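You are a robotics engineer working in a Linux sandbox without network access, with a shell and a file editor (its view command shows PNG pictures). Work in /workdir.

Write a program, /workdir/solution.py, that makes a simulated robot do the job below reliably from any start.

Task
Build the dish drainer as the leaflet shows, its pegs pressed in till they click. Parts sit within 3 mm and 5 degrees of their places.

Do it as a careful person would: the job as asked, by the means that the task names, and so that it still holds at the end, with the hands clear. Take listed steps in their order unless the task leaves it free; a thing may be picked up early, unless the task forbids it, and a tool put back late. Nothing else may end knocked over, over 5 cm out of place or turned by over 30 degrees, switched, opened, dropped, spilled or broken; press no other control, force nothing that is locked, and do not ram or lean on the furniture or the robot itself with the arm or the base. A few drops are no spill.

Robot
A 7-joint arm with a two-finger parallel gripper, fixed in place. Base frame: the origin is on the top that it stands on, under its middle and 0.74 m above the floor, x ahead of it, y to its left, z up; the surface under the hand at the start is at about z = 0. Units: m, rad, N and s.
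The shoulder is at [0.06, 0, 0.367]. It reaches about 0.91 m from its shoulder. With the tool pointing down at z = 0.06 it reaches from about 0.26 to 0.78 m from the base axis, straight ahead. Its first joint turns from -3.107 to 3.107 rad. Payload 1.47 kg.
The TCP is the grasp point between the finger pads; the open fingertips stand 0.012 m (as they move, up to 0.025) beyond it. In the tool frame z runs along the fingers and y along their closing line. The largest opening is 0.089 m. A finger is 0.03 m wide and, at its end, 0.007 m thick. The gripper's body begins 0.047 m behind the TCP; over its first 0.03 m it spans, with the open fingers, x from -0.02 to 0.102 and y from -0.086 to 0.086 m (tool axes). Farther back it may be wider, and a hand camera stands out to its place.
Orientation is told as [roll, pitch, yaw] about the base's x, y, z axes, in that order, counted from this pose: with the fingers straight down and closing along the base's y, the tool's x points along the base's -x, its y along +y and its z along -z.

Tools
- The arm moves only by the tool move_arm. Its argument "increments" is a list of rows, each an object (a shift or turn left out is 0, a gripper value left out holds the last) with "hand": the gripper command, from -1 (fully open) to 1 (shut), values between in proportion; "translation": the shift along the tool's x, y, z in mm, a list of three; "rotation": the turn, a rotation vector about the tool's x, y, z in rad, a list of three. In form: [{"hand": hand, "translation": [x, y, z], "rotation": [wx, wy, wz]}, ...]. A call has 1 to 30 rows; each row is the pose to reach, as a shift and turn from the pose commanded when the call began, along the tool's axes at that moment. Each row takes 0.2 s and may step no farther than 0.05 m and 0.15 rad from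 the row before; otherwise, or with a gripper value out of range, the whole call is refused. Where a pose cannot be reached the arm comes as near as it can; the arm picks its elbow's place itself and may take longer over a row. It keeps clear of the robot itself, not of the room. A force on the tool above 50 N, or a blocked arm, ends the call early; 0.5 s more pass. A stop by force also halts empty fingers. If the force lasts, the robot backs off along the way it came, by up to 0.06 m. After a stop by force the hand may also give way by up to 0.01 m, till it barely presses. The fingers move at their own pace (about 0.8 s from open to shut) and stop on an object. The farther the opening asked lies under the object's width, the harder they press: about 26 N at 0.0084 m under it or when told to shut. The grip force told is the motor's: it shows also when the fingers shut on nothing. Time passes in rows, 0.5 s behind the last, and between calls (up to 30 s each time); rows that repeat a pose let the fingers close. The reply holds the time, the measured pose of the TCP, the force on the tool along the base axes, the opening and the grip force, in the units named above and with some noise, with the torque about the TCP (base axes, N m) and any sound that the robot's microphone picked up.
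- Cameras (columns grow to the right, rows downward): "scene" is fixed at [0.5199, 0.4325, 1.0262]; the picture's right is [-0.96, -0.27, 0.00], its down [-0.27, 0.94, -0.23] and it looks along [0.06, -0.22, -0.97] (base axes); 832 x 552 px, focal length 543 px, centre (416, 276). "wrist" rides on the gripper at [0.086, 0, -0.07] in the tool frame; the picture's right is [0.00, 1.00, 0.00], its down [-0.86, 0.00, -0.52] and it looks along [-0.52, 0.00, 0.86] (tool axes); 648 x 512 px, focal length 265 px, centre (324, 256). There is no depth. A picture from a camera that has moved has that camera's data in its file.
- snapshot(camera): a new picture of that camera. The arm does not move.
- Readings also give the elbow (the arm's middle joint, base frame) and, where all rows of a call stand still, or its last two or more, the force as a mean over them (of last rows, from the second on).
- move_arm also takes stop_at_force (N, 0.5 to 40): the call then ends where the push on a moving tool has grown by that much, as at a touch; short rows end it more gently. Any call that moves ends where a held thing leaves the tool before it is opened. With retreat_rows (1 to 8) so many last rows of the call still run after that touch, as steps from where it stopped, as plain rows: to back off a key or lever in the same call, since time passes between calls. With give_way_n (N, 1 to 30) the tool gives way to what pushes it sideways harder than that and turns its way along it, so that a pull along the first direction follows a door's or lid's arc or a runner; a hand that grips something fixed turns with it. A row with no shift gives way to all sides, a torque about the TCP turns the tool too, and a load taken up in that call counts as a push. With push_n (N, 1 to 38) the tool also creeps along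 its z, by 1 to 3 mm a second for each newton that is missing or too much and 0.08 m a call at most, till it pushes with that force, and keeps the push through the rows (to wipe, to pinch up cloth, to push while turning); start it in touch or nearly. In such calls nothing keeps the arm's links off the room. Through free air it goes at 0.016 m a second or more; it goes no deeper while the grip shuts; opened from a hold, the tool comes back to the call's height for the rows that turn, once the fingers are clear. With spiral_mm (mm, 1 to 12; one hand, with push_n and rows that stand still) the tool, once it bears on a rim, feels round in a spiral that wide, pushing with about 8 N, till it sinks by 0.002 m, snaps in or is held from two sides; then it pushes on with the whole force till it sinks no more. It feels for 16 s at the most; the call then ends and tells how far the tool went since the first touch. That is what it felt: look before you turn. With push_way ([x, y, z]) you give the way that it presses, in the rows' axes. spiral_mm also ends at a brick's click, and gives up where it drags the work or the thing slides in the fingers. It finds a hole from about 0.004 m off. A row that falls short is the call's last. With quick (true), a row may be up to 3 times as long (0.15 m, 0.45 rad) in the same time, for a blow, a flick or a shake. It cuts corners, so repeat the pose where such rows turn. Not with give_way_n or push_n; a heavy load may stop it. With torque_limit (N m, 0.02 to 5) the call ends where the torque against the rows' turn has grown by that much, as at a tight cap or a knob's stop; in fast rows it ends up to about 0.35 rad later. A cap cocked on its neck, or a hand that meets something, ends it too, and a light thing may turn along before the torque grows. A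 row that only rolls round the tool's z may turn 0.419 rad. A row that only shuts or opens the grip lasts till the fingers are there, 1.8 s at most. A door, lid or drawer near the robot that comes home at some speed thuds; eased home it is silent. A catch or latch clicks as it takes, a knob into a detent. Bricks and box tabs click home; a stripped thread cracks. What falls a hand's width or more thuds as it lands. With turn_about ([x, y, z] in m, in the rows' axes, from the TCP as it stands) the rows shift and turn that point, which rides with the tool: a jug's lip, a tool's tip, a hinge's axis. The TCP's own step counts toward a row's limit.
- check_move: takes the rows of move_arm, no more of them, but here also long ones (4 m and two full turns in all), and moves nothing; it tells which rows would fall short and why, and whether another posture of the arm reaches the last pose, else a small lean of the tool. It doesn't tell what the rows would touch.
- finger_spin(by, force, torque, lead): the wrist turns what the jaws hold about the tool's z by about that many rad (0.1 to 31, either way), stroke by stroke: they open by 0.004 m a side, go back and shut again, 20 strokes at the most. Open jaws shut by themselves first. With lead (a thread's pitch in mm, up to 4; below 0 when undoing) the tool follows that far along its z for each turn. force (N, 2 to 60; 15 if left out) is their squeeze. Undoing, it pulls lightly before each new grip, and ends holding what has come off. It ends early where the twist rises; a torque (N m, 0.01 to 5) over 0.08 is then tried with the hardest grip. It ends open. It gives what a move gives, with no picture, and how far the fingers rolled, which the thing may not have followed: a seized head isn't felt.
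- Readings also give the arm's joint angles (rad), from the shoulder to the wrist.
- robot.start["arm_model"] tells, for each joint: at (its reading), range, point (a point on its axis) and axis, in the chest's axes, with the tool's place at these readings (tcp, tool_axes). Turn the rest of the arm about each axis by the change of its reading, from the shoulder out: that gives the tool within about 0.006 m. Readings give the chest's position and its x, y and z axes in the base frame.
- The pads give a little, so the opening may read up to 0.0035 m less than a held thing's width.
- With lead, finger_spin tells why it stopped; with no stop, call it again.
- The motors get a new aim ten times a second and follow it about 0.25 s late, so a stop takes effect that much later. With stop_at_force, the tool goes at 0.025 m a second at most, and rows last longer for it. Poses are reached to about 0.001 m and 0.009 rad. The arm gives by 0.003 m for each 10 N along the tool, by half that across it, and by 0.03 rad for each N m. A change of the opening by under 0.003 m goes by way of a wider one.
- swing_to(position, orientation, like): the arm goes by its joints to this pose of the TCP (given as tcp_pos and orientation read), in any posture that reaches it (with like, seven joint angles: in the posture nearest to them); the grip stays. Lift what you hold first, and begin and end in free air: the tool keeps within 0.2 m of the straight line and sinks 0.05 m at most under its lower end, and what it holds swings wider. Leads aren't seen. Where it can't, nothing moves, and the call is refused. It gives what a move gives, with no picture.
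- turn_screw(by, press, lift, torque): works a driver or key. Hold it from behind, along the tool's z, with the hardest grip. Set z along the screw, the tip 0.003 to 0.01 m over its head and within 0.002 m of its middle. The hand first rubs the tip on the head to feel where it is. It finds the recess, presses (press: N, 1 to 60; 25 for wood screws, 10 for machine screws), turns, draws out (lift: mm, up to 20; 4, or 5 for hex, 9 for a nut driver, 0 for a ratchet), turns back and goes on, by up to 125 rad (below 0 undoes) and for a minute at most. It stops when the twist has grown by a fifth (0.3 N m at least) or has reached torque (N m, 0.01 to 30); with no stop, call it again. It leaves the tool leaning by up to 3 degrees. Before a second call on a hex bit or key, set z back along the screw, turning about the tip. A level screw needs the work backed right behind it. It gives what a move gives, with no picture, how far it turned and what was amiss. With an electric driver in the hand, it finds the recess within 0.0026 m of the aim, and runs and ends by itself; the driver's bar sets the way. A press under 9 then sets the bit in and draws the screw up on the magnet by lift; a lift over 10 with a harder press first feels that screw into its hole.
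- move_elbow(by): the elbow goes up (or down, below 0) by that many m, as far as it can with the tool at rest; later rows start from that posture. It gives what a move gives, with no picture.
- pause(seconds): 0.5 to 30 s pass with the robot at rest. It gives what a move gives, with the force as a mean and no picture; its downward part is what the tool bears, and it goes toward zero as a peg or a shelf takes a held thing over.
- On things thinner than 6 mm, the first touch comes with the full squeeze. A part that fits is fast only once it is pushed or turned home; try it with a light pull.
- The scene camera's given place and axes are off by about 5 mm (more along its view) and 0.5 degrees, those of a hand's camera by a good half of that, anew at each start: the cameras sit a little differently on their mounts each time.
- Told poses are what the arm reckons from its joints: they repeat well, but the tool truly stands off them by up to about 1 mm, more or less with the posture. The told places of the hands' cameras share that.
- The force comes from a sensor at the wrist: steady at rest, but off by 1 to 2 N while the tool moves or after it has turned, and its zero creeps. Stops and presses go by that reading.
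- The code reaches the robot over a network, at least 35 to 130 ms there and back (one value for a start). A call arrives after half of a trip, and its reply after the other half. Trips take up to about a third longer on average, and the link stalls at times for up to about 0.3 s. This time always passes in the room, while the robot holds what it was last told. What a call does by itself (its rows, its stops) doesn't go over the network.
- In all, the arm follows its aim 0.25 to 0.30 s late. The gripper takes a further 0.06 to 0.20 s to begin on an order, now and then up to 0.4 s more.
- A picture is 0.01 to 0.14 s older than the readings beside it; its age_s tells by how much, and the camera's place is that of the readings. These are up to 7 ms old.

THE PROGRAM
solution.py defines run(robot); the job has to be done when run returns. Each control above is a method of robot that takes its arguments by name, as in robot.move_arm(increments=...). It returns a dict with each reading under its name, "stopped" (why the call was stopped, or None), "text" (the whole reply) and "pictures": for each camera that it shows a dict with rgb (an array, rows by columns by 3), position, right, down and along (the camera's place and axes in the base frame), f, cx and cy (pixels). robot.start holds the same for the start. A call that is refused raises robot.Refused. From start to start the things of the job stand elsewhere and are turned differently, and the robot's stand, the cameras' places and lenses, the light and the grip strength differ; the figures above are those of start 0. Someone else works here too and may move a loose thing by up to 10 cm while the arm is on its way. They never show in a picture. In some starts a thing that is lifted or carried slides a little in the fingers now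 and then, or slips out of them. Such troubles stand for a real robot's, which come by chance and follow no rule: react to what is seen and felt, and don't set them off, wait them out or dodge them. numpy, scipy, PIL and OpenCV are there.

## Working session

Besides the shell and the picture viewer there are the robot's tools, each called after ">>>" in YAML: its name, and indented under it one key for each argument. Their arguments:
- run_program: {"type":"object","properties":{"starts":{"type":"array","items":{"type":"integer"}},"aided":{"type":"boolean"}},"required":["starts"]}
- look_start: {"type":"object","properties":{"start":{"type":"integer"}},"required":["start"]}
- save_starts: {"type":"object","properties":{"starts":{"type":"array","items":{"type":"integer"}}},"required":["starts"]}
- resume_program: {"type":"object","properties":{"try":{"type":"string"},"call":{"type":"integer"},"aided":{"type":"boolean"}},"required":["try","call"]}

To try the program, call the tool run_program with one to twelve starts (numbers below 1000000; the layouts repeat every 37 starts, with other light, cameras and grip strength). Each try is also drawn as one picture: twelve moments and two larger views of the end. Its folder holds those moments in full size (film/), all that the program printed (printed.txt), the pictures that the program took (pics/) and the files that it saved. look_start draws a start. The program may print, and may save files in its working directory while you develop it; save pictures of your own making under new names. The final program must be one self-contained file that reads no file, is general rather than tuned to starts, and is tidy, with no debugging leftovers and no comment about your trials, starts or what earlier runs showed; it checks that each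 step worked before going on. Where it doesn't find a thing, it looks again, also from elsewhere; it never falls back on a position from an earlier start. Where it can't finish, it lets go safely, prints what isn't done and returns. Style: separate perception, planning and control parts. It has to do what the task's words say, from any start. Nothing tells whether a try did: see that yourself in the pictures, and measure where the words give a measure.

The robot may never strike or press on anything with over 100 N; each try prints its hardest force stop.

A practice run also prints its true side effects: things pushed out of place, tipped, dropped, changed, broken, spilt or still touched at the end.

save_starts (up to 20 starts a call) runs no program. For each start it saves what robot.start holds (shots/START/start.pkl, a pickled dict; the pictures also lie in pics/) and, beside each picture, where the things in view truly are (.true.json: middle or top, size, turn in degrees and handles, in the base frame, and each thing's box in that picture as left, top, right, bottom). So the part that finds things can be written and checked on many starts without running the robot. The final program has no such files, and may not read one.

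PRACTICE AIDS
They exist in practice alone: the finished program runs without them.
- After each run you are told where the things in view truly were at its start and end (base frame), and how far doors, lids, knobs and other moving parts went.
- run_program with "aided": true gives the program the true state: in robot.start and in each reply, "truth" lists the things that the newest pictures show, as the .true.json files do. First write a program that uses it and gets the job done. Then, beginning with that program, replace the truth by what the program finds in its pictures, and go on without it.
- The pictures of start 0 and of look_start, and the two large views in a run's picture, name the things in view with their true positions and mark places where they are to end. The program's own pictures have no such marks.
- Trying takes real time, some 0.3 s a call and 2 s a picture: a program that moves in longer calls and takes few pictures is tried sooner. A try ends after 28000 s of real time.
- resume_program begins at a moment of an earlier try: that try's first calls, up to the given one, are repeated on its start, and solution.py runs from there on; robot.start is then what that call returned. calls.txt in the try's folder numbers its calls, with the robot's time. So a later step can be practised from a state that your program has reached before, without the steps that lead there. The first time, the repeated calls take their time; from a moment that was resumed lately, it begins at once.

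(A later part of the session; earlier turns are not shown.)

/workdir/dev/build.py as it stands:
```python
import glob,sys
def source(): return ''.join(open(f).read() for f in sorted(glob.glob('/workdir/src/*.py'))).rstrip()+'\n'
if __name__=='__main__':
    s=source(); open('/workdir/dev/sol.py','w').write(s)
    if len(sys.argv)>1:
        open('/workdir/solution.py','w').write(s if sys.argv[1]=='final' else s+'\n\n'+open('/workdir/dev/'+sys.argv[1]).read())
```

```bash
cd /workdir/dev && ./py build.py hooks.py && cat hooks.py inject.py && cat sm.py
```

```text
# ---------------------------------------------------------------- development hooks
import sys as _sys, time as _time, pickle as _pickle, traceback as _tb, builtins as _bi
_L=open('log.txt','w'); _T0=_time.process_time(); _S={'truth':[],'n':0,'t':0,'calls':0}
_NM={'rail':'slotted rail','fin':'plate fin','pot':'cutlery pot','peg':'cup peg','base':'drainer base'}
def _log(*a): _bi.print('%5.1f c%d cpu%3.0f'%(_S['t'],_S['calls'],_time.process_time()-_T0),*a,file=_L,flush=True)
def print(*a): _log('PRINT',*a)
def _p(T): return '%s %s'%(np.round(T[:3,3]*1000,1).tolist(),np.round(rotvec_of(T[:3,:3])/DEG,1).tolist())
def _err(b):
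    c=[t for t in _S['truth'] if t['name']==_NM.get(b.shape.name)]
    if not c: return ''
    t=min(c,key=lambda t:np.linalg.norm(b.middle-t['centre']))
    return 'err %s tilt %.1f/%s'%(np.round((b.middle-t['centre'])*1000,1).tolist(),math.degrees(math.acos(min(1,b.pose[2,2]))),t['tilt'])
class _Robot:
    def __init__(s,r): s.r=r; s.start=r.start; s.Refused=r.Refused
    def __getattr__(s,n):
        def f(**k):
            r=getattr(s.r,n)(**k); _S['calls']+=1
            if r.get('truth'): _S['truth']=r['truth']
            if 't' in r and r['t'] is not None: _S['t']=r['t']
            if n=='snapshot': _S['n']+=1; _S['pic']=r['pictures']
            elif n!='check_move':
                ex=[l.replace('the force on the tool changed by as much as was asked','FORCE').split('; the commanded')[0][:150] for l in r['text'].split('\n') if not l.startswith(('t:','tcp_pos','orient','ft_','wrist_t','width','gripper_f','joint','elbow','chest','mean')) and l]
                _log('   .',n[:5],len(k.get('increments',[])),{a:b for a,b in k.items() if a in('stop_at_force','push_n','spiral_mm','give_way_n')} or '',r['tcp_pos'],'F',r['ft_force'],'w',r['width'],r['gripper_force'],'q3',r['joint angles'][2],*ex)
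            return r
        return f
_views=[]; _RAW=open('raw.bin','wb')
def _stash(a): o=_RAW.tell(); _RAW.write(np.ascontiguousarray(a,np.uint8).tobytes()); _RAW.flush(); return (o,a.shape)
def _wrap(owner,name,after,before=None):
    f=owner[name] if isinstance(owner,dict) else getattr(owner,name)
    def g(*a,**k):
        if before: before(*a,**k)
        r=f(*a,**k)
        if after: after(r,*a,**k)
        return r
    if isinstance(owner,dict): owner[name]=g
    else: setattr(owner,name,g)
def _onlook(v,arm,m):
    v.n=len(_views); _views.append(dict(pic=dict(_S['pic']['wrist'],rgb=_stash(_S['pic']['wrist']['rgb'])),tool=v.tool,w=arm.opening,truth=_S['truth'],call=_S['calls']))
_wrap(Arm,'look',_onlook)
_events=[]
def _state(sc): return dict(mount=sc.mount.error,bodies=[(b.shape.name,b.pose) for b in sc.others() if b is not None])
def _pre_refit(b,views,others,*a,**k): _S['pre']=b.pose
def _onrefit(r,b,views,others,leeway,*a,**k):
    d=inverse(_S['pre'])@b.pose
    if _sys._getframe(2).f_code.co_name in('refit_held','<listcomp>') or (b.shape is BASE and _S.get('lastbase')==_S['calls']): return
    if b.shape is BASE: _S['lastbase']=_S['calls']
    _events.append(('refit',[v.n for v in views],b.shape.name,_S['pre'],b.pose,[(o.shape.name,o.pose) for o in others],views[0].mount.error,leeway))
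    _log('REFIT e%d'%(len(_events)-1),_sys._getframe(2).f_code.co_name,b.shape.name,'%.2f'%r,'d',np.round((b.middle-apply(_S['pre'],b.shape.middle))*1000,1).tolist(),np.round(rotvec_of(d[:3,:3])/DEG,1).tolist(),_err(b))
_wrap(globals(),'refit',_onrefit,_pre_refit)
_wrap(Scene,'calibrate',lambda r,s,*a:_log('CALIB',r,_p(s.base.pose),'mount',_p(s.mount.error)))
def _onfind(r,s,views,*a,**k):
    _events.append(('find',[v.n for v in views],_state(s)))
    _log('FOUND e%d'%(len(_events)-1),{sh.name:s.missing(sh) for sh in STEPS if s.missing(sh)})
    key=[(id(b),b.pose.tobytes()) for b in s.parts]
    if key!=_S.get('key'):
        al={(t['name'],tuple(t['centre'])):t for v in views for t in _views[v.n]['truth']}; keep=_S['truth']; _S['truth']=list(al.values())
        for b in s.parts: _log('     ',b.shape.name,'%.2f'%likeness(b,views,s.others(b)),np.round(b.middle*1000).tolist(),_err(b))
        _S['truth']=keep
    _S['key']=key
_wrap(Scene,'find_parts',_onfind)
def _onplan(r,pl,shape):
    if isinstance(r,Drag): return _log('PLAN e%d DRAG'%(len(_events)-1),r.part.shape.name,np.round(r.part.middle*1000).tolist(),_p(r.poses[0]),'to',np.round(r.poses[-1][:3,3]*1000).tolist())
    part=r.part; g=r.grasp; yl=lambda T:(lambda y,l:(round(y/DEG),np.round(l[:2]/DEG).tolist()))(*pl.kinematics.yaw_and_lean(T))
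    _log('PLAN e%d'%(len(_events)-1),part.shape.name,np.round(part.middle*1000).tolist(),'hold',np.round(g.hold[:3,3]*1000).tolist(),'depth %.0f cant %.0f open %.0f'%(g.depth/MM,g.cant/DEG,g.opening/MM),'pick',yl(part.pose@g.entry),'place',yl(r.goal@g.hold),'' if r.seat in SEATS else 'STOPOVER %s'%_p(r.seat.pose))
_wrap(Planner,'next_plan',_onplan,lambda pl,shape:_events.append(('plan',_state(pl.scene))))
def _oninspect(r,b):
    out=[]
    for s in SEATS:
        for p in b.scene.parts:
            if b.scene.sits_in(p,s,0.02,0.3):
                o,a=misfit(p,b.scene.seat_pose(s)); out.append('%s%s/%.1f'%(p.shape.name,np.round(o*1000,1).tolist(),a/DEG))
    _log('INSPECT',*out)
_wrap(Observer,'inspect',_oninspect)
_wrap(Handler,'insert',lambda r,b,p,*a,**k:_log('INSERT',r,p.part.shape.name,np.round(misfit(p.part,b.scene.seat_pose(p.seat))[0]*1000,1).tolist(),'clicked' if b.arm.clicked else ''))
def _onhand(r,part,view,others,*a):
    _events.append(('refit',[view.n],part.shape.name,_S['preh'],part.pose,[(o.shape.name,o.pose) for o in others],view.mount.error,None))
    _log('HELD e%d'%(len(_events)-1),part.shape.name,'%.2f'%likeness(part,[view],others),'d',np.round((part.middle-apply(_S['preh'],part.shape.middle))*1000,1).tolist(),_err(part))
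_wrap(globals(),'refit_held',_onhand,lambda part,*a:_S.update(preh=part.pose))
_wrap(Scene,'follow_board',lambda r,s,*a:(not r or np.linalg.norm(s.base.middle-_S['preb'])>0.002) and _log('BOARD',r,np.round((s.base.middle-_S['preb'])*1000,1).tolist(),_err(s.base)),lambda s,*a:_S.update(preb=s.base.middle))
def _onobs(v,o):
    if o.scene.base is None: return
    for t in _S['truth']:
        c=[b for b in o.scene.others() if _NM.get(b.shape.name)==t['name']]
        if c and t['name']!='drainer base' and not o.arm.part:
            d=min(np.linalg.norm(b.middle-t['centre']) for b in c); k=(t['name'],tuple(t['centre']))
            if d>0.009 and k not in _S: _S[k]=1; _log('TRUTH elsewhere',t['name'],t['centre'],t['yaw'],t['tilt'])
_wrap(Observer,'look',_onobs)
def _onsend(r,arm,poses,**k):
    _L.seek(_L.tell()-1); _L.write(' lag %s\n'%np.round((arm.pose-arm.aim)[:3,3]*1000,1).tolist())
_wrap(Arm,'_send',_onsend)
_wrap(Arm,'swing',_onsend)
_run=run
def run(robot):
    try: _run(_Robot(robot))
    except Exception: _log(_tb.format_exc()); _bi.print(_tb.format_exc()[-600:])
    finally: _log('END'); _pickle.dump((_views,_events,{k:v for k,v in robot.start.items() if k!='pictures'}),open('dump.pkl','wb'))

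# ---------------------------------------------------------------- injected drops (development only)
_INJ={'left':INJ_MAX,'rng':None,'taken':{}}
_take0=Handler.take
def _take(self,part,grasp):
    if _INJ['rng'] is None:
        r=_INJ['rng']=np.random.default_rng(int(self.arm.robot.start['pictures']['wrist']['rgb'].astype(np.int64).sum())+INJ_SEED)
        pool=[(n,k) for n,c in INJ_POOL for k in range(c)]
        _INJ['which']=[pool[i] for i in r.choice(len(pool),INJ_MAX,replace=False)]
    _take0(self,part,grasp)
    key=(part.shape.name,STEPS[part.shape]-len(self.scene.open_seats(part.shape)))
    _INJ['now']=key in _INJ['which']
    if _INJ['now']: _INJ['which'].remove(key)
Handler.take=_take
_carry0=Handler.carry
def _carry(self,pose):
    if not _INJ.get('now'): return _carry0(self,pose)
    _INJ['now']=False; arm=self.arm; tool=pose@arm.hold; r=_INJ['rng']
    route=self.planner.carry_route(arm.aim,tool,arm.opening,arm.part,arm.hold); poses=arm.line(arm.aim,route[0],0.02)+route[1:]+arm.line(route[-1],tool,0.02)
    i=int(r.integers(3)) if r.random()<INJ_EARLY else int(r.integers(len(poses)+1))
    poses=([arm.aim]*2+poses+poses[-1:]*2)[:i+2] if i==0 else (poses+poses[-1:]*2)[:i+1]
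    if len(poses)>30: arm._send(poses[:-25]); poses=poses[-25:]
    back=inverse(arm.aim); wide=float(np.clip(1-2*(arm.opening+0.007)/FULL_OPENING,-1,1))
    rows=[{'hand':wide if k>=len(poses)-2 else arm.command,'translation':((back@p)[:3,3]/MM).tolist(),'rotation':rotvec_of((back@p)[:3,:3]).tolist()} for k,p in enumerate(poses)]
    name=arm.part.shape.name; part=arm.part; arm.part=None
    arm._call(arm.robot.move_arm,increments=rows+rows[-1:]*3 if len(rows)<27 else rows); arm.aim=poses[-1]; arm.command=arm.sent=wide
    part.pose=arm.pose@inverse(arm.hold)
    raise Trouble('INJECTED drop of %s at row %d %s'%(name,i,np.round(part.middle,3).tolist()))
Handler.carry=_carry
"""summary of a batch: python sm.py 010"""
import sys,glob,re
for d in sorted(glob.glob(f'/workdir/runs/{sys.argv[1]}_*'),key=lambda d:int(d.split('start')[1])):
    try: L=open(d+'/log.txt').read().split('\n')
    except OSError: print(d,'no log'); continue
    print('==',d.split('_')[-1],[l for l in L if l.endswith('END')])
    n=0
    for l in L:
        if re.search(r'PRINT|BOARD|DRAG|STOPOVER|NOPLAN|TRUTH|leant|blocked|out of reach|Error|thud|pop|FOUND e\d+ \{.+\}|stops so',l):
            n+=1
            if n<=int(sys.argv[2]) if len(sys.argv)>2 else 12: print('  ',re.sub(r'cpu *\d+ ','',l)[:210])
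```

>>> run_program:
  starts: [42,48,49,47,37,59,57,51]
  aided: true

```text
start 42: the program ran to its end; ended at 1174 s after 681 calls; force stops 0; side effects: none; picture: runs/013_start42/film.png
truly, at the start (base frame, m): slotted rail middle [0.33, 0.03, 0.022], turned -90.0 degrees; slotted rail middle [0.272, 0.03, 0.022], turned -90.0 degrees; plate fin middle [0.87, 0.045, 0.048], turned -180.0 degrees; plate fin middle [0.836, 0.045, 0.048], turned -180.0 degrees; plate fin middle [0.802, 0.045, 0.048], turned -180.0 degrees; plate fin middle [0.768, 0.045, 0.048], turned -180.0 degrees; plate fin middle [0.734, 0.045, 0.048], turned -180.0 degrees; cutlery pot middle [0.198, 0.005, 0.056], turned -180.0 degrees; cup peg middle [0.43, 0.182, 0.054], turned -180.0 degrees; cup peg middle [0.372, 0.182, 0.054], turned -180.0 degrees; cup peg middle [0.314, 0.182, 0.054], turned -180.0 degrees; cup peg middle [0.256, 0.182, 0.054], turned -180.0 degrees; cup peg middle [0.198, 0.182, 0.054], turned -180.0 degrees; dish drainer leaflet middle [0.528, -0.273, 0.133], turned 179.0 degrees; drainer base middle [0.53, 0.03, 0.024], turned -180.0 degrees
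truly, at the end (base frame, m): slotted rail middle [0.57, -0.042, 0.037], turned -180.0 degrees; slotted rail middle [0.57, 0.039, 0.037], turned 0.0 degrees; plate fin middle [0.638, -0.002, 0.066], turned -180.0 degrees; plate fin middle [0.605, -0.001, 0.066], turned -180.0 degrees; plate fin middle [0.57, -0.002, 0.066], turned -180.0 degrees; plate fin middle [0.536, -0.001, 0.066], turned -180.0 degrees; plate fin middle [0.502, -0.001, 0.066], turned -180.0 degrees; cutlery pot middle [0.421, -0.011, 0.071], turned 135.0 degrees; cup peg middle [0.647, 0.104, 0.069], turned 165.0 degrees; cup peg middle [0.589, 0.104, 0.069], turned 163.0 degrees; cup peg middle [0.532, 0.104, 0.069], turned 164.0 degrees; cup peg middle [0.256, 0.182, 0.054], turned -180.0 degrees; cup peg middle [0.198, 0.182, 0.054], turned -180.0 degrees; drainer base middle [0.53, 0.03, 0.024], turned -180.0 degrees; grey work board middle [0.53, 0.065, 0.016], turned -180.0 degrees; dish drainer leaflet middle [0.528, -0.273, 0.133], turned 179.0 degrees

start 48: the program ran to its end; ended at 1047 s after 604 calls; force stops 0; side effects: none; picture: runs/013_start48/film.png
truly, at the start (base frame, m): slotted rail middle [0.33, 0.03, 0.022], turned -90.0 degrees; slotted rail middle [0.272, 0.03, 0.022], turned -90.0 degrees; plate fin middle [0.87, 0.045, 0.048], turned -180.0 degrees; plate fin middle [0.836, 0.045, 0.048], turned -180.0 degrees; plate fin middle [0.802, 0.045, 0.048], turned -180.0 degrees; plate fin middle [0.768, 0.045, 0.048], turned -180.0 degrees; plate fin middle [0.734, 0.045, 0.048], turned -180.0 degrees; cutlery pot middle [0.198, 0.005, 0.056], turned -180.0 degrees; cup peg middle [0.43, 0.182, 0.054], turned -180.0 degrees; cup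 peg middle [0.372, 0.182, 0.054], turned -180.0 degrees; cup peg middle [0.314, 0.182, 0.054], turned -180.0 degrees; cup peg middle [0.256, 0.182, 0.054], turned -180.0 degrees; cup peg middle [0.198, 0.182, 0.054], turned -180.0 degrees; drainer base middle [0.53, 0.03, 0.024], turned -180.0 degrees; grey work board middle [0.53, 0.065, 0.016], turned -180.0 degrees; dish drainer leaflet middle [0.655, -0.23, 0.133], turned 178.0 degrees
truly, at the end (base frame, m): slotted rail middle [0.57, -0.042, 0.037], turned 180.0 degrees; slotted rail middle [0.57, 0.039, 0.037], turned 0.0 degrees; plate fin middle [0.637, -0.001, 0.066], turned -180.0 degrees; plate fin middle [0.603, -0.001, 0.066], turned 180.0 degrees; plate fin middle [0.57, -0.002, 0.066], turned -180.0 degrees; plate fin middle [0.536, -0.001, 0.066], turned -180.0 degrees; plate fin middle [0.502, -0.001, 0.066], turned -180.0 degrees; cutlery pot middle [0.42, -0.011, 0.071], turned 135.0 degrees; cup peg middle [0.647, 0.104, 0.069], turned 165.0 degrees; cup peg middle [0.589, 0.104, 0.069], turned 165.0 degrees; cup peg middle [0.531, 0.104, 0.069], turned 165.0 degrees; cup peg middle [0.473, 0.104, 0.069], turned 150.0 degrees; cup peg middle [0.125, 0.257, 0.007], turned -12.0 degrees; drainer base middle [0.53, 0.03, 0.024], turned 180.0 degrees; grey work board middle [0.53, 0.065, 0.016], turned 180.0 degrees; dish drainer leaflet middle [0.655, -0.23, 0.133], turned 178.0 degrees

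start 49: the program ran to its end; ended at 878 s after 495 calls; force stops 0; side effects: none; picture: runs/013_start49/film.png
truly, at the start (base frame, m): slotted rail middle [0.33, -0.02, 0.022], turned -90.0 degrees; slotted rail middle [0.272, -0.02, 0.022], turned -90.0 degrees; plate fin middle [0.87, -0.005, 0.048], turned -180.0 degrees; plate fin middle [0.836, -0.005, 0.048], turned -180.0 degrees; plate fin middle [0.802, -0.005, 0.048], turned -180.0 degrees; plate fin middle [0.768, -0.005, 0.048], turned -180.0 degrees; plate fin middle [0.734, -0.005, 0.048], turned -180.0 degrees; cutlery pot middle [0.198, -0.045, 0.056], turned -180.0 degrees; cup peg middle [0.43, 0.132, 0.054], turned -180.0 degrees; cup peg middle [0.372, 0.132, 0.054], turned -180.0 degrees; cup peg middle [0.314, 0.132, 0.054], turned -180.0 degrees; cup peg middle [0.256, 0.132, 0.054], turned -180.0 degrees; cup peg middle [0.198, 0.132, 0.054], turned -180.0 degrees; drainer base middle [0.53, -0.02, 0.024], turned -180.0 degrees; grey work board middle [0.53, 0.015, 0.016], turned -180.0 degrees
truly, at the end (base frame, m): slotted rail middle [0.57, -0.092, 0.037], turned 0.0 degrees; slotted rail middle [0.57, -0.012, 0.037], turned 0.0 degrees; plate fin middle [0.638, -0.052, 0.066], turned -180.0 degrees; plate fin middle [0.605, -0.052, 0.066], turned -180.0 degrees; plate fin middle [0.57, -0.051, 0.066], turned 180.0 degrees; plate fin middle [0.536, -0.052, 0.066], turned -180.0 degrees; plate fin middle [0.502, -0.051, 0.066], turned -180.0 degrees; cutlery pot middle [0.421, -0.06, 0.071], turned 149.0 degrees; cup peg middle [0.647, 0.054, 0.069], turned 166.0 degrees; cup peg middle [0.589, 0.054, 0.069], turned 149.0 degrees; cup peg middle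 [0.531, 0.054, 0.069], turned 148.0 degrees; cup peg middle [0.473, 0.054, 0.069], turned 150.0 degrees; cup peg middle [0.415, 0.054, 0.069], turned 150.0 degrees; drainer base middle [0.53, -0.02, 0.024], turned 180.0 degrees; grey work board middle [0.53, 0.015, 0.016], turned -180.0 degrees; dish drainer leaflet middle [0.595, -0.306, 0.133], turned -172.0 degrees

start 47: the program ran to its end; ended at 897 s after 520 calls; force stops 0; side effects: none; picture: runs/013_start47/film.png
truly, at the start (base frame, m): slotted rail middle [0.33, 0.03, 0.022], turned -90.0 degrees; slotted rail middle [0.272, 0.03, 0.022], turned -90.0 degrees; plate fin middle [0.87, 0.045, 0.048], turned -180.0 degrees; plate fin middle [0.836, 0.045, 0.048], turned -180.0 degrees; plate fin middle [0.802, 0.045, 0.048], turned -180.0 degrees; plate fin middle [0.768, 0.045, 0.048], turned -180.0 degrees; plate fin middle [0.734, 0.045, 0.048], turned -180.0 degrees; cutlery pot middle [0.198, 0.005, 0.056], turned -180.0 degrees; cup peg middle [0.43, 0.182, 0.054], turned -180.0 degrees; cup peg middle [0.372, 0.182, 0.054], turned -180.0 degrees; cup peg middle [0.314, 0.182, 0.054], turned -180.0 degrees; cup peg middle [0.256, 0.182, 0.054], turned -180.0 degrees; cup peg middle [0.198, 0.182, 0.054], turned -180.0 degrees; dish drainer leaflet middle [0.611, -0.279, 0.133], turned 167.0 degrees; drainer base middle [0.53, 0.03, 0.024], turned -180.0 degrees; grey work board middle [0.53, 0.065, 0.016], turned -180.0 degrees
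truly, at the end (base frame, m): slotted rail middle [0.571, -0.042, 0.037], turned -180.0 degrees; slotted rail middle [0.57, 0.039, 0.037], turned 0.0 degrees; plate fin middle [0.639, -0.001, 0.066], turned -180.0 degrees; plate fin middle [0.604, -0.001, 0.066], turned -180.0 degrees; plate fin middle [0.57, -0.001, 0.066], turned -180.0 degrees; plate fin middle [0.704, 0.027, 0.037], turned -180.0 degrees; plate fin middle [0.503, -0.001, 0.066], turned -180.0 degrees; cutlery pot middle [0.421, -0.011, 0.071], turned 135.0 degrees; cup peg middle [0.647, 0.104, 0.07], turned 165.0 degrees; cup peg middle [0.589, 0.104, 0.069], turned 165.0 degrees; cup peg middle [0.531, 0.104, 0.069], turned 165.0 degrees; cup peg middle [0.473, 0.104, 0.069], turned 151.0 degrees; cup peg middle [0.415, 0.104, 0.069], turned 136.0 degrees; drainer base middle [0.53, 0.03, 0.024], turned -180.0 degrees; grey work board middle [0.53, 0.065, 0.016], turned -180.0 degrees; dish drainer leaflet middle [0.611, -0.279, 0.133], turned 167.0 degrees

start 37: the program ran to its end; ended at 535 s after 339 calls; force stops 8, the hardest at 61 N; side effects: none; picture: runs/013_start37/film.png
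truly, at the start (base frame, m): slotted rail middle [0.33, 0.13, 0.022], turned -90.0 degrees; slotted rail middle [0.272, 0.13, 0.022], turned -90.0 degrees; plate fin middle [0.87, 0.145, 0.048], turned -180.0 degrees; plate fin middle [0.836, 0.145, 0.048], turned -180.0 degrees; plate fin middle [0.802, 0.145, 0.048], turned -180.0 degrees; plate fin middle [0.768, 0.145, 0.048], turned -180.0 degrees; plate fin middle [0.734, 0.145, 0.048], turned -180.0 degrees; cutlery pot middle [0.198, 0.105, 0.056], turned -180.0 degrees; cup peg middle [0.43, 0.282, 0.054], turned -180.0 degrees; cup peg middle [0.372, 0.282, 0.054], turned -180.0 degrees; cup peg middle [0.314, 0.282, 0.054], turned -180.0 degrees; cup peg middle [0.256, 0.282, 0.054], turned -180.0 degrees; cup peg middle [0.198, 0.282, 0.054], turned -180.0 degrees; drainer base middle [0.53, 0.13, 0.024], turned -180.0 degrees; grey work board middle [0.53, 0.165, 0.016], turned -180.0 degrees; dish drainer leaflet middle [0.487, -0.188, 0.133], turned 167.0 degrees
truly, at the end (base frame, m): slotted rail middle [0.57, 0.059, 0.037], turned 180.0 degrees; slotted rail middle [0.571, 0.139, 0.037], turned 0.0 degrees; plate fin middle [0.639, 0.099, 0.066], turned 180.0 degrees; plate fin middle [0.604, 0.098, 0.066], turned 180.0 degrees; plate fin middle [0.571, 0.099, 0.066], turned 180.0 degrees; plate fin middle [0.537, 0.099, 0.066], turned 180.0 degrees; plate fin middle [0.503, 0.099, 0.066], turned 180.0 degrees; cutlery pot middle [0.421, 0.091, 0.071], turned 180.0 degrees; cup peg middle [0.647, 0.204, 0.069], turned 165.0 degrees; cup peg middle [0.59, 0.204, 0.069], turned 150.0 degrees; cup peg middle [0.531, 0.204, 0.069], turned 165.0 degrees; cup peg middle [0.473, 0.205, 0.069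], turned 152.0 degrees; cup peg middle [0.198, 0.282, 0.054], turned -180.0 degrees; dish drainer leaflet middle [0.422, -0.317, 0.133], turned 169.0 degrees

start 59: the program ran to its end; ended at 411 s after 276 calls; force stops 0; side effects: none; picture: runs/013_start59/film.png
truly, at the start (base frame, m): slotted rail middle [0.33, 0.13, 0.022], turned -90.0 degrees; slotted rail middle [0.275, 0.146, 0.022], turned 92.0 degrees; plate fin middle [0.87, 0.145, 0.048], turned -180.0 degrees; plate fin middle [0.836, 0.145, 0.048], turned -180.0 degrees; plate fin middle [0.802, 0.145, 0.048], turned -180.0 degrees; plate fin middle [0.768, 0.145, 0.048], turned -180.0 degrees; plate fin middle [0.734, 0.145, 0.048], turned -180.0 degrees; cutlery pot middle [0.198, 0.105, 0.056], turned -180.0 degrees; cup peg middle [0.43, 0.282, 0.054], turned -180.0 degrees; cup peg middle [0.372, 0.282, 0.054], turned -180.0 degrees; cup peg middle [0.314, 0.282, 0.054], turned -180.0 degrees; cup peg middle [0.256, 0.282, 0.054], turned -180.0 degrees; cup peg middle [0.198, 0.282, 0.054], turned -180.0 degrees; drainer base middle [0.53, 0.13, 0.024], turned -180.0 degrees; grey work board middle [0.53, 0.165, 0.016], turned -180.0 degrees; dish drainer leaflet middle [0.438, -0.158, 0.133], turned -172.0 degrees
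truly, at the end (base frame, m): slotted rail middle [0.57, 0.059, 0.037], turned -180.0 degrees; slotted rail middle [0.57, 0.139, 0.037], turned -180.0 degrees; plate fin middle [0.638, 0.099, 0.066], turned 180.0 degrees; plate fin middle [0.604, 0.099, 0.066], turned -180.0 degrees; plate fin middle [0.57, 0.099, 0.066], turned -180.0 degrees; plate fin middle [0.536, 0.099, 0.066], turned 180.0 degrees; plate fin middle [0.502, 0.099, 0.066], turned -180.0 degrees; cutlery pot middle [0.419, 0.089, 0.071], turned -180.0 degrees; cup peg middle [0.647, 0.204, 0.069], turned 165.0 degrees; cup peg middle [0.589, 0.204, 0.069], turned 153.0 degrees; cup peg middle [0.531, 0.204, 0.069], turned 166.0 degrees; cup peg middle [0.473, 0.204, 0.069], turned 151.0 degrees; cup peg middle [0.415, 0.205, 0.069], turned 151.0 degrees; drainer base middle [0.53, 0.13, 0.024], turned 180.0 degrees; grey work board middle [0.53, 0.165, 0.016], turned -180.0 degrees; dish drainer leaflet middle [0.438, -0.158, 0.133], turned -172.0 degrees

start 57: the program ran to its end; ended at 1040 s after 544 calls; force stops 0; side effects: none; picture: runs/013_start57/film.png
truly, at the start (base frame, m): slotted rail middle [0.396, 0.254, 0.011], turned 175.0 degrees; slotted rail middle [0.272, 0.03, 0.022], turned -90.0 degrees; plate fin middle [0.87, 0.045, 0.048], turned -180.0 degrees; plate fin middle [0.836, 0.045, 0.048], turned -180.0 degrees; plate fin middle [0.802, 0.045, 0.048], turned -180.0 degrees; plate fin middle [0.768, 0.045, 0.048], turned -180.0 degrees; plate fin middle [0.734, 0.045, 0.048], turned -180.0 degrees; cutlery pot middle [0.198, 0.005, 0.056], turned -180.0 degrees; cup peg middle [0.43, 0.182, 0.054], turned -180.0 degrees; cup peg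 middle [0.372, 0.182, 0.054], turned -180.0 degrees; cup peg middle [0.314, 0.182, 0.054], turned -180.0 degrees; cup peg middle [0.256, 0.182, 0.054], turned -180.0 degrees; cup peg middle [0.198, 0.182, 0.054], turned -180.0 degrees; grey work board middle [0.53, 0.065, 0.016], turned -180.0 degrees; drainer base middle [0.53, 0.03, 0.024], turned -180.0 degrees
truly, at the end (base frame, m): slotted rail middle [0.57, 0.039, 0.037], turned 0.0 degrees; slotted rail middle [0.57, -0.042, 0.037], turned 0.0 degrees; plate fin middle [0.638, -0.001, 0.066], turned 180.0 degrees; plate fin middle [0.604, -0.001, 0.066], turned 180.0 degrees; plate fin middle [0.57, -0.001, 0.066], turned 180.0 degrees; plate fin middle [0.544, -0.001, 0.082], turned 180.0 degrees; plate fin middle [0.502, -0.001, 0.066], turned 180.0 degrees; cutlery pot middle [0.421, -0.011, 0.071], turned 131.0 degrees; cup peg middle [0.647, 0.104, 0.069], turned 165.0 degrees; cup peg middle [0.589, 0.104, 0.069], turned 165.0 degrees; cup peg middle [0.531, 0.104, 0.069], turned 164.0 degrees; cup peg middle [0.473, 0.104, 0.069], turned 151.0 degrees; cup peg middle [0.416, 0.104, 0.069], turned 150.0 degrees; drainer base middle [0.53, 0.03, 0.024], turned 180.0 degrees; grey work board middle [0.53, 0.065, 0.016], turned -180.0 degrees; dish drainer leaflet middle [0.625, -0.228, 0.133], turned -173.0 degrees

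start 51: the program ran to its end; ended at 1102 s after 660 calls; force stops 0; side effects: none; picture: runs/013_start51/film.png
truly, at the start (base frame, m): slotted rail middle [0.33, 0.08, 0.022], turned -90.0 degrees; slotted rail middle [0.272, 0.08, 0.022], turned -90.0 degrees; plate fin middle [0.87, 0.095, 0.048], turned -180.0 degrees; plate fin middle [0.836, 0.095, 0.048], turned -180.0 degrees; plate fin middle [0.802, 0.095, 0.048], turned -180.0 degrees; plate fin middle [0.768, 0.095, 0.048], turned -180.0 degrees; plate fin middle [0.734, 0.095, 0.048], turned -180.0 degrees; cutlery pot middle [0.198, 0.055, 0.056], turned -180.0 degrees; cup peg middle [0.43, 0.232, 0.054], turned -180.0 degrees; cup peg middle [0.372, 0.232, 0.054], turned -180.0 degrees; cup peg middle [0.314, 0.232, 0.054], turned -180.0 degrees; cup peg middle [0.256, 0.232, 0.054], turned -180.0 degrees; cup peg middle [0.198, 0.232, 0.054], turned -180.0 degrees; drainer base middle [0.53, 0.08, 0.024], turned -180.0 degrees; grey work board middle [0.53, 0.115, 0.016], turned -180.0 degrees; dish drainer leaflet middle [0.49, -0.172, 0.133], turned 178.0 degrees
truly, at the end (base frame, m): slotted rail middle [0.57, 0.008, 0.037], turned -180.0 degrees; slotted rail middle [0.57, 0.089, 0.037], turned 0.0 degrees; plate fin middle [0.638, 0.049, 0.066], turned -180.0 degrees; plate fin middle [0.605, 0.049, 0.066], turned -180.0 degrees; plate fin middle [0.571, 0.049, 0.066], turned -180.0 degrees; plate fin middle [0.537, 0.049, 0.066], turned -180.0 degrees; plate fin middle [0.503, 0.048, 0.066], turned -180.0 degrees; cutlery pot middle [0.421, 0.04, 0.071], turned 121.0 degrees; cup peg middle [0.647, 0.154, 0.069], turned 164.0 degrees; cup peg middle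 [0.589, 0.154, 0.07], turned 165.0 degrees; cup peg middle [0.531, 0.155, 0.069], turned 150.0 degrees; cup peg middle [0.473, 0.155, 0.069], turned 141.0 degrees; cup peg middle [0.198, 0.232, 0.054], turned -180.0 degrees; drainer base middle [0.53, 0.08, 0.024], turned -180.0 degrees; grey work board middle [0.53, 0.115, 0.016], turned -180.0 degrees; dish drainer leaflet middle [0.49, -0.172, 0.133], turned 178.0 degrees
```

```bash
cd /workdir && python3 dev/sm.py 013 30
```

```text
== start37 ['535.0 c339 cpu 86 END']
   172.1 c107 PRINT Looking again: the fin is stuck.
   384.5 c248 PRINT Looking again: the peg doesn't look seated.
   486.2 c312 BOARD True [-200.7, -579.2, 0.7] err [-200.5, -579.5, -1.6] tilt 0.0/0
   486.2 c312 PRINT Looking again: the peg doesn't look seated.
   498.8 c316    . swing 0  [0.5888, -0.356, 0.2361] F [-0.5, 1.8, 1.2] w 0.0893 0.2 q3 0.028 stops so far: 1, the hardest at 50 N stopped: the force on the tool passed its limit at 50 N (the readings are from aft
   498.8 c316 PRINT Looking again: the arm was stopped on its way.
   499.7 c317    . move_ 1  [0.5892, -0.3551, 0.2367] F [-0.3, 1.3, 0.8] w 0.0893 0.1 q3 0.028 stops so far: 1, the hardest at 50 N lag [0.4, 0.9, 0.6]
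   502.1 c318    . move_ 9 {'stop_at_force': 20} [0.5794, -0.3568, 0.2804] F [0.4, 1.3, 0.3] w 0.0888 0.0 q3 0.023 stops so far: 1, the hardest at 50 N lag [0.5, 0.9, 0.4]
   503.3 c319    . swing 0  [0.5782, -0.3657, 0.2808] F [-0.7, 1.9, -0.8] w 0.0888 0.0 q3 0.002 stops so far: 2, the hardest at 61 N stopped: the force on the tool passed its limit at 61 N (the readings are from a
   503.3 c319 PRINT Looking again: the arm was stopped on its way.
   504.8 c320    . move_ 1  [0.579, -0.3642, 0.2804] F [-0.8, 4.5, 0.3] w 0.0883 0.0 q3 0.01 stops so far: 2, the hardest at 61 N lag [0.8, 1.5, -0.4]
   507.4 c321    . move_ 10 {'stop_at_force': 20} [0.5686, -0.364, 0.3223] F [0.8, 4.8, -2.7] w 0.088 0.0 q3 0.007 stops so far: 2, the hardest at 61 N lag [1.1, 0.3, -2.2]
   508.7 c322    . swing 0  [0.5699, -0.366, 0.3235] F [-4.6, 7.5, 3.0] w 0.0888 0.1 q3 -0.005 stops so far: 3, the hardest at 61 N stopped: the force on the tool passed its limit at 56 N (the readings are from af
   508.7 c322 PRINT Looking again: the arm was stopped on its way.
   509.5 c323    . move_ 1  [0.5709, -0.3649, 0.3218] F [-0.9, 3.2, -0.2] w 0.0888 0.2 q3 0.0 stops so far: 3, the hardest at 61 N lag [1.0, 1.1, -1.7]
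   512.0 c324    . move_ 9 {'stop_at_force': 20} [0.5593, -0.365, 0.3659] F [-0.1, 3.2, -1.5] w 0.0883 0.2 q3 -0.007 stops so far: 3, the hardest at 61 N lag [0.5, -0.3, -1.2]
   513.3 c325    . swing 0  [0.5596, -0.3668, 0.3683] F [-1.3, 3.5, -0.6] w 0.0888 0.1 q3 -0.016 stops so far: 4, the hardest at 61 N stopped: the force on the tool passed its limit at 52 N (the readings are from 
   513.3 c325 PRINT Looking again: the arm was stopped on its way.
   514.5 c326    . move_ 1  [0.5599, -0.3669, 0.368] F [-0.6, 0.9, -0.2] w 0.0888 0.0 q3 -0.016 stops so far: 4, the hardest at 61 N lag [0.3, -0.1, -0.3]
   517.2 c327    . move_ 10 {'stop_at_force': 20} [0.5492, -0.3654, 0.4106] F [-0.3, 1.0, -0.2] w 0.0888 0.1 q3 -0.019 stops so far: 4, the hardest at 61 N lag [1.1, -0.4, -1.2]
   518.4 c328    . swing 0  [0.5529, -0.3662, 0.4134] F [-2.4, 3.6, 1.6] w 0.0888 0.1 q3 -0.021 stops so far: 5, the hardest at 61 N stopped: the force on the tool passed its limit at 50 N (the readings are from a
   518.4 c328 PRINT Looking again: the arm was stopped on its way.
   519.2 c329    . move_ 1  [0.553, -0.3659, 0.413] F [-0.9, 1.4, 0.6] w 0.0888 0.3 q3 -0.019 stops so far: 5, the hardest at 61 N lag [0.1, 0.3, -0.4]
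   521.9 c330    . move_ 9 {'stop_at_force': 20} [0.5476, -0.358, 0.4122] F [0.4, -0.1, 0.1] w 0.0888 0.1 q3 -0.019 the forearm leant on something, up to 60 N hardest press of base, trunk or arm so far: 60 N stops
   523.1 c331    . swing 0  [0.55, -0.3653, 0.414] F [-0.3, 0.9, 0.2] w 0.0888 0.1 q3 -0.023 hardest press of base, trunk or arm so far: 60 N stops so far: 7, the hardest at 61 N stopped: the force on the tool pas
   523.1 c331 PRINT Looking again: the arm was stopped on its way.
   524.0 c332    . move_ 1  [0.55, -0.3651, 0.4139] F [0.2, 0.0, 0.1] w 0.0888 0.1 q3 -0.023 hardest press of base, trunk or arm so far: 60 N stops so far: 7, the hardest at 61 N lag [0.0, 0.2, -0.1]
   526.2 c333    . move_ 9 {'stop_at_force': 20} [0.5462, -0.3569, 0.4107] F [-0.1, -0.1, 0.0] w 0.0888 0.1 q3 -0.021 the forearm leant on something, up to 53 N hardest press of base, trunk or arm so far: 60 N sto
   527.5 c334    . swing 0  [0.551, -0.3663, 0.4139] F [-0.6, 1.0, -0.1] w 0.0888 0.2 q3 -0.03 hardest press of base, trunk or arm so far: 60 N stops so far: 9, the hardest at 61 N stopped: the force on the tool p
   527.5 c334 PRINT Looking again: the arm was stopped on its way.
== start42 ['1173.6 c681 cpu427 END']
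   167.3 c107 PRINT Looking again: the fin is stuck.
   212.5 c140 PRINT Looking again: the fin is stuck.
   257.8 c173 PRINT Looking again: the fin is stuck.
   331.2 c227 PRINT Looking again: the fin is stuck.
   378.3 c257 TRUTH elsewhere plate fin [0.836, 0.043, 0.048] -180.0 0
   385.1 c262 PRINT Looking again: the fin slipped out of the fingers.
   393.7 c268 TRUTH elsewhere plate fin [0.816, 0.043, 0.035] 23.0 90
   466.2 c315 PRINT Looking again: the fin is stuck.
   474.0 c320 TRUTH elsewhere plate fin [0.87, 0.043, 0.048] 180.0 0
   504.3 c343 PRINT Looking again: the fin is not where it was.
   545.9 c373 PRINT Looking again: the fingers were held up on their way to the fin.
   718.5 c494 PRINT Looking again: the peg doesn't look seated.
   730.9 c500 TRUTH elsewhere cup peg [0.256, 0.182, 0.054] -180.0 0
   730.9 c500 TRUTH elsewhere cup peg [0.198, 0.182, 0.054] -180.0 0
   751.9 c518 BOARD False [0.0, 0.0, 0.0] err [-1.1, -0.5, -3.5] tilt 0.3/0
   751.9 c518 PRINT Looking again: the base can't be made out.
   806.3 c541 BOARD False [0.0, 0.0, 0.0] err [-1.1, -0.5, -3.5] tilt 0.3/0
   806.3 c541 PRINT Looking again: the base can't be made out.
   865.4 c564 BOARD True [4.4, -3.4, 1.2] err [3.3, -3.9, -2.4] tilt 0.5/0
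   865.4 c564 FOUND e104 {'rail': 2}
   898.3 c567 TRUTH elsewhere plate fin [0.536, -0.001, 0.066] -180.0 0
   898.3 c567 TRUTH elsewhere plate fin [0.502, -0.001, 0.066] -180.0 0
   912.8 c580 FOUND e105 {'rail': 2}
   947.5 c584 PRINT Looking again: the fin is not where it was.
   975.8 c607 BOARD False [0.0, 0.0, 0.0] err [3.3, -3.9, -2.4] tilt 0.5/0
   975.8 c607 PRINT Looking again: the base can't be made out.
   1029.9 c632 BOARD False [0.0, 0.0, 0.0] err [3.3, -3.9, -2.4] tilt 0.5/0
   1029.9 c632 PRINT Looking again: the base can't be made out.
   1083.6 c656 BOARD False [0.0, 0.0, 0.0] err [3.3, -3.9, -2.4] tilt 0.5/0
   1083.6 c656 PRINT Looking again: the base can't be made out.
== start47 ['896.8 c520 cpu250 END']
   179.2 c115 PRINT Looking again: the fin is stuck.
   521.5 c356 BOARD True [1.8, 2.7, -1.1] err [2.8, 4.0, -4.5] tilt 0.0/0
   533.3 c363 BOARD False [0.0, 0.0, 0.0] err [2.8, 4.0, -4.5] tilt 0.0/0
   533.3 c363 PRINT Looking again: the base can't be made out.
   542.4 c364    . move_ 14  [0.6973, 0.0327, 0.1839] F [-0.3, 1.7, 1.8] w 0.0 22.9 q3 -0.042 heard: thud stopped in row 12: the held thing left the tool
   552.5 c371 TRUTH elsewhere slotted rail [0.57, 0.039, 0.037] 0.0 0
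   552.5 c371 TRUTH elsewhere plate fin [0.639, -0.001, 0.066] -180.0 0
   552.5 c371 TRUTH elsewhere plate fin [0.704, 0.027, 0.037] -180.0 88
   552.5 c371 TRUTH elsewhere cup peg [0.647, 0.104, 0.07] 165.0 1
   552.5 c371 TRUTH elsewhere cup peg [0.589, 0.104, 0.069] 165.0 2
   552.5 c371 TRUTH elsewhere cup peg [0.415, 0.104, 0.069] 136.0 1
   577.7 c391 BOARD False [0.0, 0.0, 0.0] err [2.8, 4.0, -4.5] tilt 0.0/0
   577.7 c391 PRINT Looking again: the base can't be made out.
   633.8 c416 BOARD False [0.0, 0.0, 0.0] err [2.8, 4.0, -4.5] tilt 0.0/0
   633.8 c416 PRINT Looking again: the base can't be made out.
   691.3 c442 BOARD False [0.0, 0.0, 0.0] err [2.8, 4.0, -4.5] tilt 0.0/0
   691.3 c442 PRINT Looking again: the base can't be made out.
   745.8 c467 BOARD False [0.0, 0.0, 0.0] err [2.8, 4.0, -4.5] tilt 0.0/0
   745.8 c467 PRINT Looking again: the base can't be made out.
   806.3 c492 BOARD False [0.0, 0.0, 0.0] err [2.8, 4.0, -4.5] tilt 0.0/0
   806.3 c492 PRINT Looking again: the base can't be made out.
   867.3 c518 BOARD False [0.0, 0.0, 0.0] err [2.8, 4.0, -4.5] tilt 0.0/0
   867.3 c518 PRINT Looking again: the base can't be made out.
   896.8 c520 PRINT Not done, still to be seated: 4 x fin, 1 x pot, 5 x peg.
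== start48 ['1046.6 c604 cpu293 END']
   160.5 c102 PRINT Looking again: the fin slipped out of the fingers.
   169.2 c108 TRUTH elsewhere plate fin [0.779, 0.045, 0.035] 26.0 90
   218.6 c136 PRINT Looking again: the fingers didn't close on the fin.
   256.4 c164 PRINT Looking again: the fin is not where it was.
   300.9 c195 PRINT Looking again: the fin can't be tipped up.
   345.3 c227 PRINT Looking again: the fin can't be tipped up.
   618.7 c421 BOARD True [1.6, -1.6, -2.2] err [2.4, -1.8, -4.9] tilt 0.0/0
   648.8 c431 BOARD False [0.0, 0.0, 0.0] err [2.4, -1.8, -4.9] tilt 0.0/0
   648.8 c431 PRINT Looking again: the base can't be made out.
   665.8 c439 TRUTH elsewhere slotted rail [0.57, -0.042, 0.037] 180.0 0
   665.8 c439 TRUTH elsewhere plate fin [0.637, -0.001, 0.066] -180.0 0
   665.8 c439 TRUTH elsewhere plate fin [0.603, -0.001, 0.066] 180.0 0
   665.8 c439 TRUTH elsewhere cutlery pot [0.42, -0.011, 0.071] 135.0 0
   665.8 c439 TRUTH elsewhere cup peg [0.647, 0.104, 0.069] 165.0 1
   665.8 c439 TRUTH elsewhere cup peg [0.589, 0.104, 0.069] 165.0 1
   665.8 c439 TRUTH elsewhere cup peg [0.125, 0.257, 0.007] -12.0 90
   686.3 c457 BOARD False [0.0, 0.0, 0.0] err [2.4, -1.8, -4.9] tilt 0.0/0
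   686.3 c457 PRINT Looking again: the base can't be made out.
   738.7 c481 BOARD False [0.0, 0.0, 0.0] err [2.4, -1.8, -4.9] tilt 0.0/0
   738.7 c481 PRINT Looking again: the base can't be made out.
   792.5 c505 BOARD False [0.0, 0.0, 0.0] err [2.4, -1.8, -4.9] tilt 0.0/0
   792.5 c505 PRINT Looking again: the base can't be made out.
   848.5 c528 BOARD False [0.0, 0.0, 0.0] err [2.4, -1.8, -4.9] tilt 0.0/0
   848.5 c528 PRINT Looking again: the base can't be made out.
   905.8 c553 BOARD False [0.0, 0.0, 0.0] err [2.4, -1.8, -4.9] tilt 0.0/0
   905.8 c553 PRINT Looking again: the base can't be made out.
   964.5 c578 BOARD False [0.0, 0.0, 0.0] err [2.4, -1.8, -4.9] tilt 0.0/0
   964.5 c578 PRINT Looking again: the base can't be made out.
   1019.6 c602 BOARD False [0.0, 0.0, 0.0] err [2.4, -1.8, -4.9] tilt 0.0/0
   1019.6 c602 PRINT Looking again: the base can't be made out.
== start49 ['878.3 c495 cpu371 END']
    55.3 c28 TRUTH elsewhere slotted rail [0.352, -0.04, 0.022] -90.0 0
    55.3 c28 PRINT Looking again: the rail is not where it was.
   457.5 c318 TRUTH elsewhere plate fin [0.638, -0.052, 0.066] -180.0 0
   457.5 c318 TRUTH elsewhere plate fin [0.605, -0.052, 0.066] -180.0 0
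   478.1 c336 BOARD True [4.2, -1.0, 0.4] err [5.0, -1.8, -2.2] tilt 7.3/0
   478.1 c336 FOUND e87 {'rail': 2}
   526.2 c352 FOUND e88 {'rail': 2}
   526.2 c352 PRINT Looking again: a rail can't be found.
   584.5 c375 BOARD False [0.0, 0.0, 0.0] err [5.0, -1.8, -2.2] tilt 7.3/0
   584.5 c375 PRINT Looking again: the base can't be made out.
   634.1 c399 BOARD False [0.0, 0.0, 0.0] err [5.0, -1.8, -2.2] tilt 7.3/0
   634.1 c399 PRINT Looking again: the base can't be made out.
   686.4 c423 BOARD False [0.0, 0.0, 0.0] err [5.0, -1.8, -2.2] tilt 7.3/0
   686.4 c423 PRINT Looking again: the base can't be made out.
   737.8 c446 BOARD False [0.0, 0.0, 0.0] err [5.0, -1.8, -2.2] tilt 7.3/0
   737.8 c446 PRINT Looking again: the base can't be made out.
   792.2 c469 BOARD False [0.0, 0.0, 0.0] err [5.0, -1.8, -2.2] tilt 7.3/0
   792.2 c469 PRINT Looking again: the base can't be made out.
   848.8 c493 BOARD False [0.0, 0.0, 0.0] err [5.0, -1.8, -2.2] tilt 7.3/0
   848.8 c493 PRINT Looking again: the base can't be made out.
   878.3 c495 PRINT Not done, still to be seated: 2 x rail, 5 x fin, 1 x pot, 5 x peg.
== start51 ['1101.7 c660 cpu310 END']
   162.0 c107 PRINT Looking again: the fin is stuck.
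   209.2 c143 PRINT Looking again: the fin is stuck.
   255.9 c178 PRINT Looking again: the fin is stuck.
   353.8 c249 PRINT Looking again: the fin is stuck.
   361.5 c254 TRUTH elsewhere plate fin [0.87, 0.097, 0.048] -180.0 0
   403.3 c282 PRINT Looking again: the fin is stuck.
   459.0 c320 PRINT Looking again: the fin is stuck.
   466.7 c325 TRUTH elsewhere plate fin [0.87, 0.096, 0.048] 180.0 0
   507.3 c353 PRINT Looking again: the fin is stuck.
   514.8 c358 TRUTH elsewhere plate fin [0.87, 0.095, 0.048] -180.0 0
   701.1 c492 BOARD True [1.0, -1.7, -0.8] err [0.4, -2.5, -4.4] tilt 21.1/0
   701.1 c492 PRINT Looking again: the peg doesn't look seated.
   714.7 c498 TRUTH elsewhere slotted rail [0.57, 0.008, 0.037] -180.0 0
   714.7 c498 TRUTH elsewhere plate fin [0.638, 0.049, 0.066] -180.0 0
   714.7 c498 TRUTH elsewhere plate fin [0.605, 0.049, 0.066] -180.0 0
   714.7 c498 TRUTH elsewhere plate fin [0.571, 0.049, 0.066] -180.0 0
   714.7 c498 TRUTH elsewhere cutlery pot [0.421, 0.04, 0.071] 121.0 0
   714.7 c498 TRUTH elsewhere cup peg [0.647, 0.154, 0.069] 164.0 1
   714.7 c498 TRUTH elsewhere cup peg [0.589, 0.154, 0.07] 165.0 1
   714.7 c498 TRUTH elsewhere cup peg [0.531, 0.155, 0.069] 150.0 2
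   714.7 c498 TRUTH elsewhere cup peg [0.198, 0.232, 0.054] -180.0 0
   737.2 c517 BOARD False [0.0, 0.0, 0.0] err [0.4, -2.5, -4.4] tilt 21.1/0
   737.2 c517 PRINT Looking again: the base can't be made out.
   791.4 c541 BOARD False [0.0, 0.0, 0.0] err [0.4, -2.5, -4.4] tilt 21.1/0
   791.4 c541 PRINT Looking again: the base can't be made out.
   850.7 c564 BOARD False [0.0, 0.0, 0.0] err [0.4, -2.5, -4.4] tilt 21.1/0
   850.7 c564 PRINT Looking again: the base can't be made out.
   908.7 c588 BOARD False [0.0, 0.0, 0.0] err [0.4, -2.5, -4.4] tilt 21.1/0
   908.7 c588 PRINT Looking again: the base can't be made out.
   964.4 c611 BOARD False [0.0, 0.0, 0.0] err [0.4, -2.5, -4.4] tilt 21.1/0
== start57 ['1040.1 c544 cpu380 END']
    86.1 c41 PLAN e7 rail [396.0, 255.0, 10.0] hold [0.0, 27.0, 14.0] depth 9 cant 0 open 36 pick (355, [2.0, -0.0]) place (180, [-55.0, -0.0]) STOPOVER [60.0, 143.0, -8.7] [35.0, 0.0, 0.0]
   122.0 c58 TRUTH elsewhere slotted rail [0.589, 0.181, 0.022] 0.0 0
   248.5 c143 PRINT Looking again: the fin is stuck.
   586.0 c367 BOARD True [3.4, 0.1, 0.3] err [3.3, 0.3, -3.0] tilt 0.0/0
   586.0 c367 FOUND e91 {'rail': 2}
   635.2 c384 FOUND e92 {'rail': 2}
   678.8 c394 BOARD True [3.0, 1.0, -1.0] err [6.3, 1.3, -4.1] tilt 0.0/0
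   691.3 c401 TRUTH elsewhere plate fin [0.638, -0.001, 0.066] 180.0 0
   691.3 c401 TRUTH elsewhere plate fin [0.604, -0.001, 0.066] 180.0 0
   691.3 c401 TRUTH elsewhere plate fin [0.57, -0.001, 0.066] 180.0 0
   691.3 c401 TRUTH elsewhere plate fin [0.544, -0.001, 0.082] 180.0 0
   691.3 c401 TRUTH elsewhere cutlery pot [0.421, -0.011, 0.071] 131.0 0
   691.3 c401 TRUTH elsewhere cup peg [0.647, 0.104, 0.069] 165.0 1
   691.3 c401 TRUTH elsewhere cup peg [0.589, 0.104, 0.069] 165.0 2
   691.3 c401 TRUTH elsewhere cup peg [0.416, 0.104, 0.069] 150.0 2
   691.3 c401 BOARD False [0.0, 0.0, 0.0] err [6.3, 1.3, -4.1] tilt 0.0/0
   691.3 c401 PRINT Looking again: the base can't be made out.
   727.3 c425 BOARD False [0.0, 0.0, 0.0] err [6.3, 1.3, -4.1] tilt 0.0/0
   727.3 c425 PRINT Looking again: the base can't be made out.
   784.6 c448 BOARD False [0.0, 0.0, 0.0] err [6.3, 1.3, -4.1] tilt 0.0/0
   784.6 c448 PRINT Looking again: the base can't be made out.
   841.7 c471 BOARD False [0.0, 0.0, 0.0] err [6.3, 1.3, -4.1] tilt 0.0/0
   841.7 c471 PRINT Looking again: the base can't be made out.
   899.5 c494 BOARD False [0.0, 0.0, 0.0] err [6.3, 1.3, -4.1] tilt 0.0/0
   899.5 c494 PRINT Looking again: the base can't be made out.
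   956.7 c518 BOARD False [0.0, 0.0, 0.0] err [6.3, 1.3, -4.1] tilt 0.0/0
   956.7 c518 PRINT Looking again: the base can't be made out.
   1013.4 c542 BOARD False [0.0, 0.0, 0.0] err [6.3, 1.3, -4.1] tilt 0.0/0
   1013.4 c542 PRINT Looking again: the base can't be made out.
   1040.1 c544 PRINT Not done, still to be seated: 3 x fin, 1 x pot, 4 x peg.
== start59 ['411.0 c276 cpu 70 END']
   411.0 c276 PRINT The drainer is built.
```

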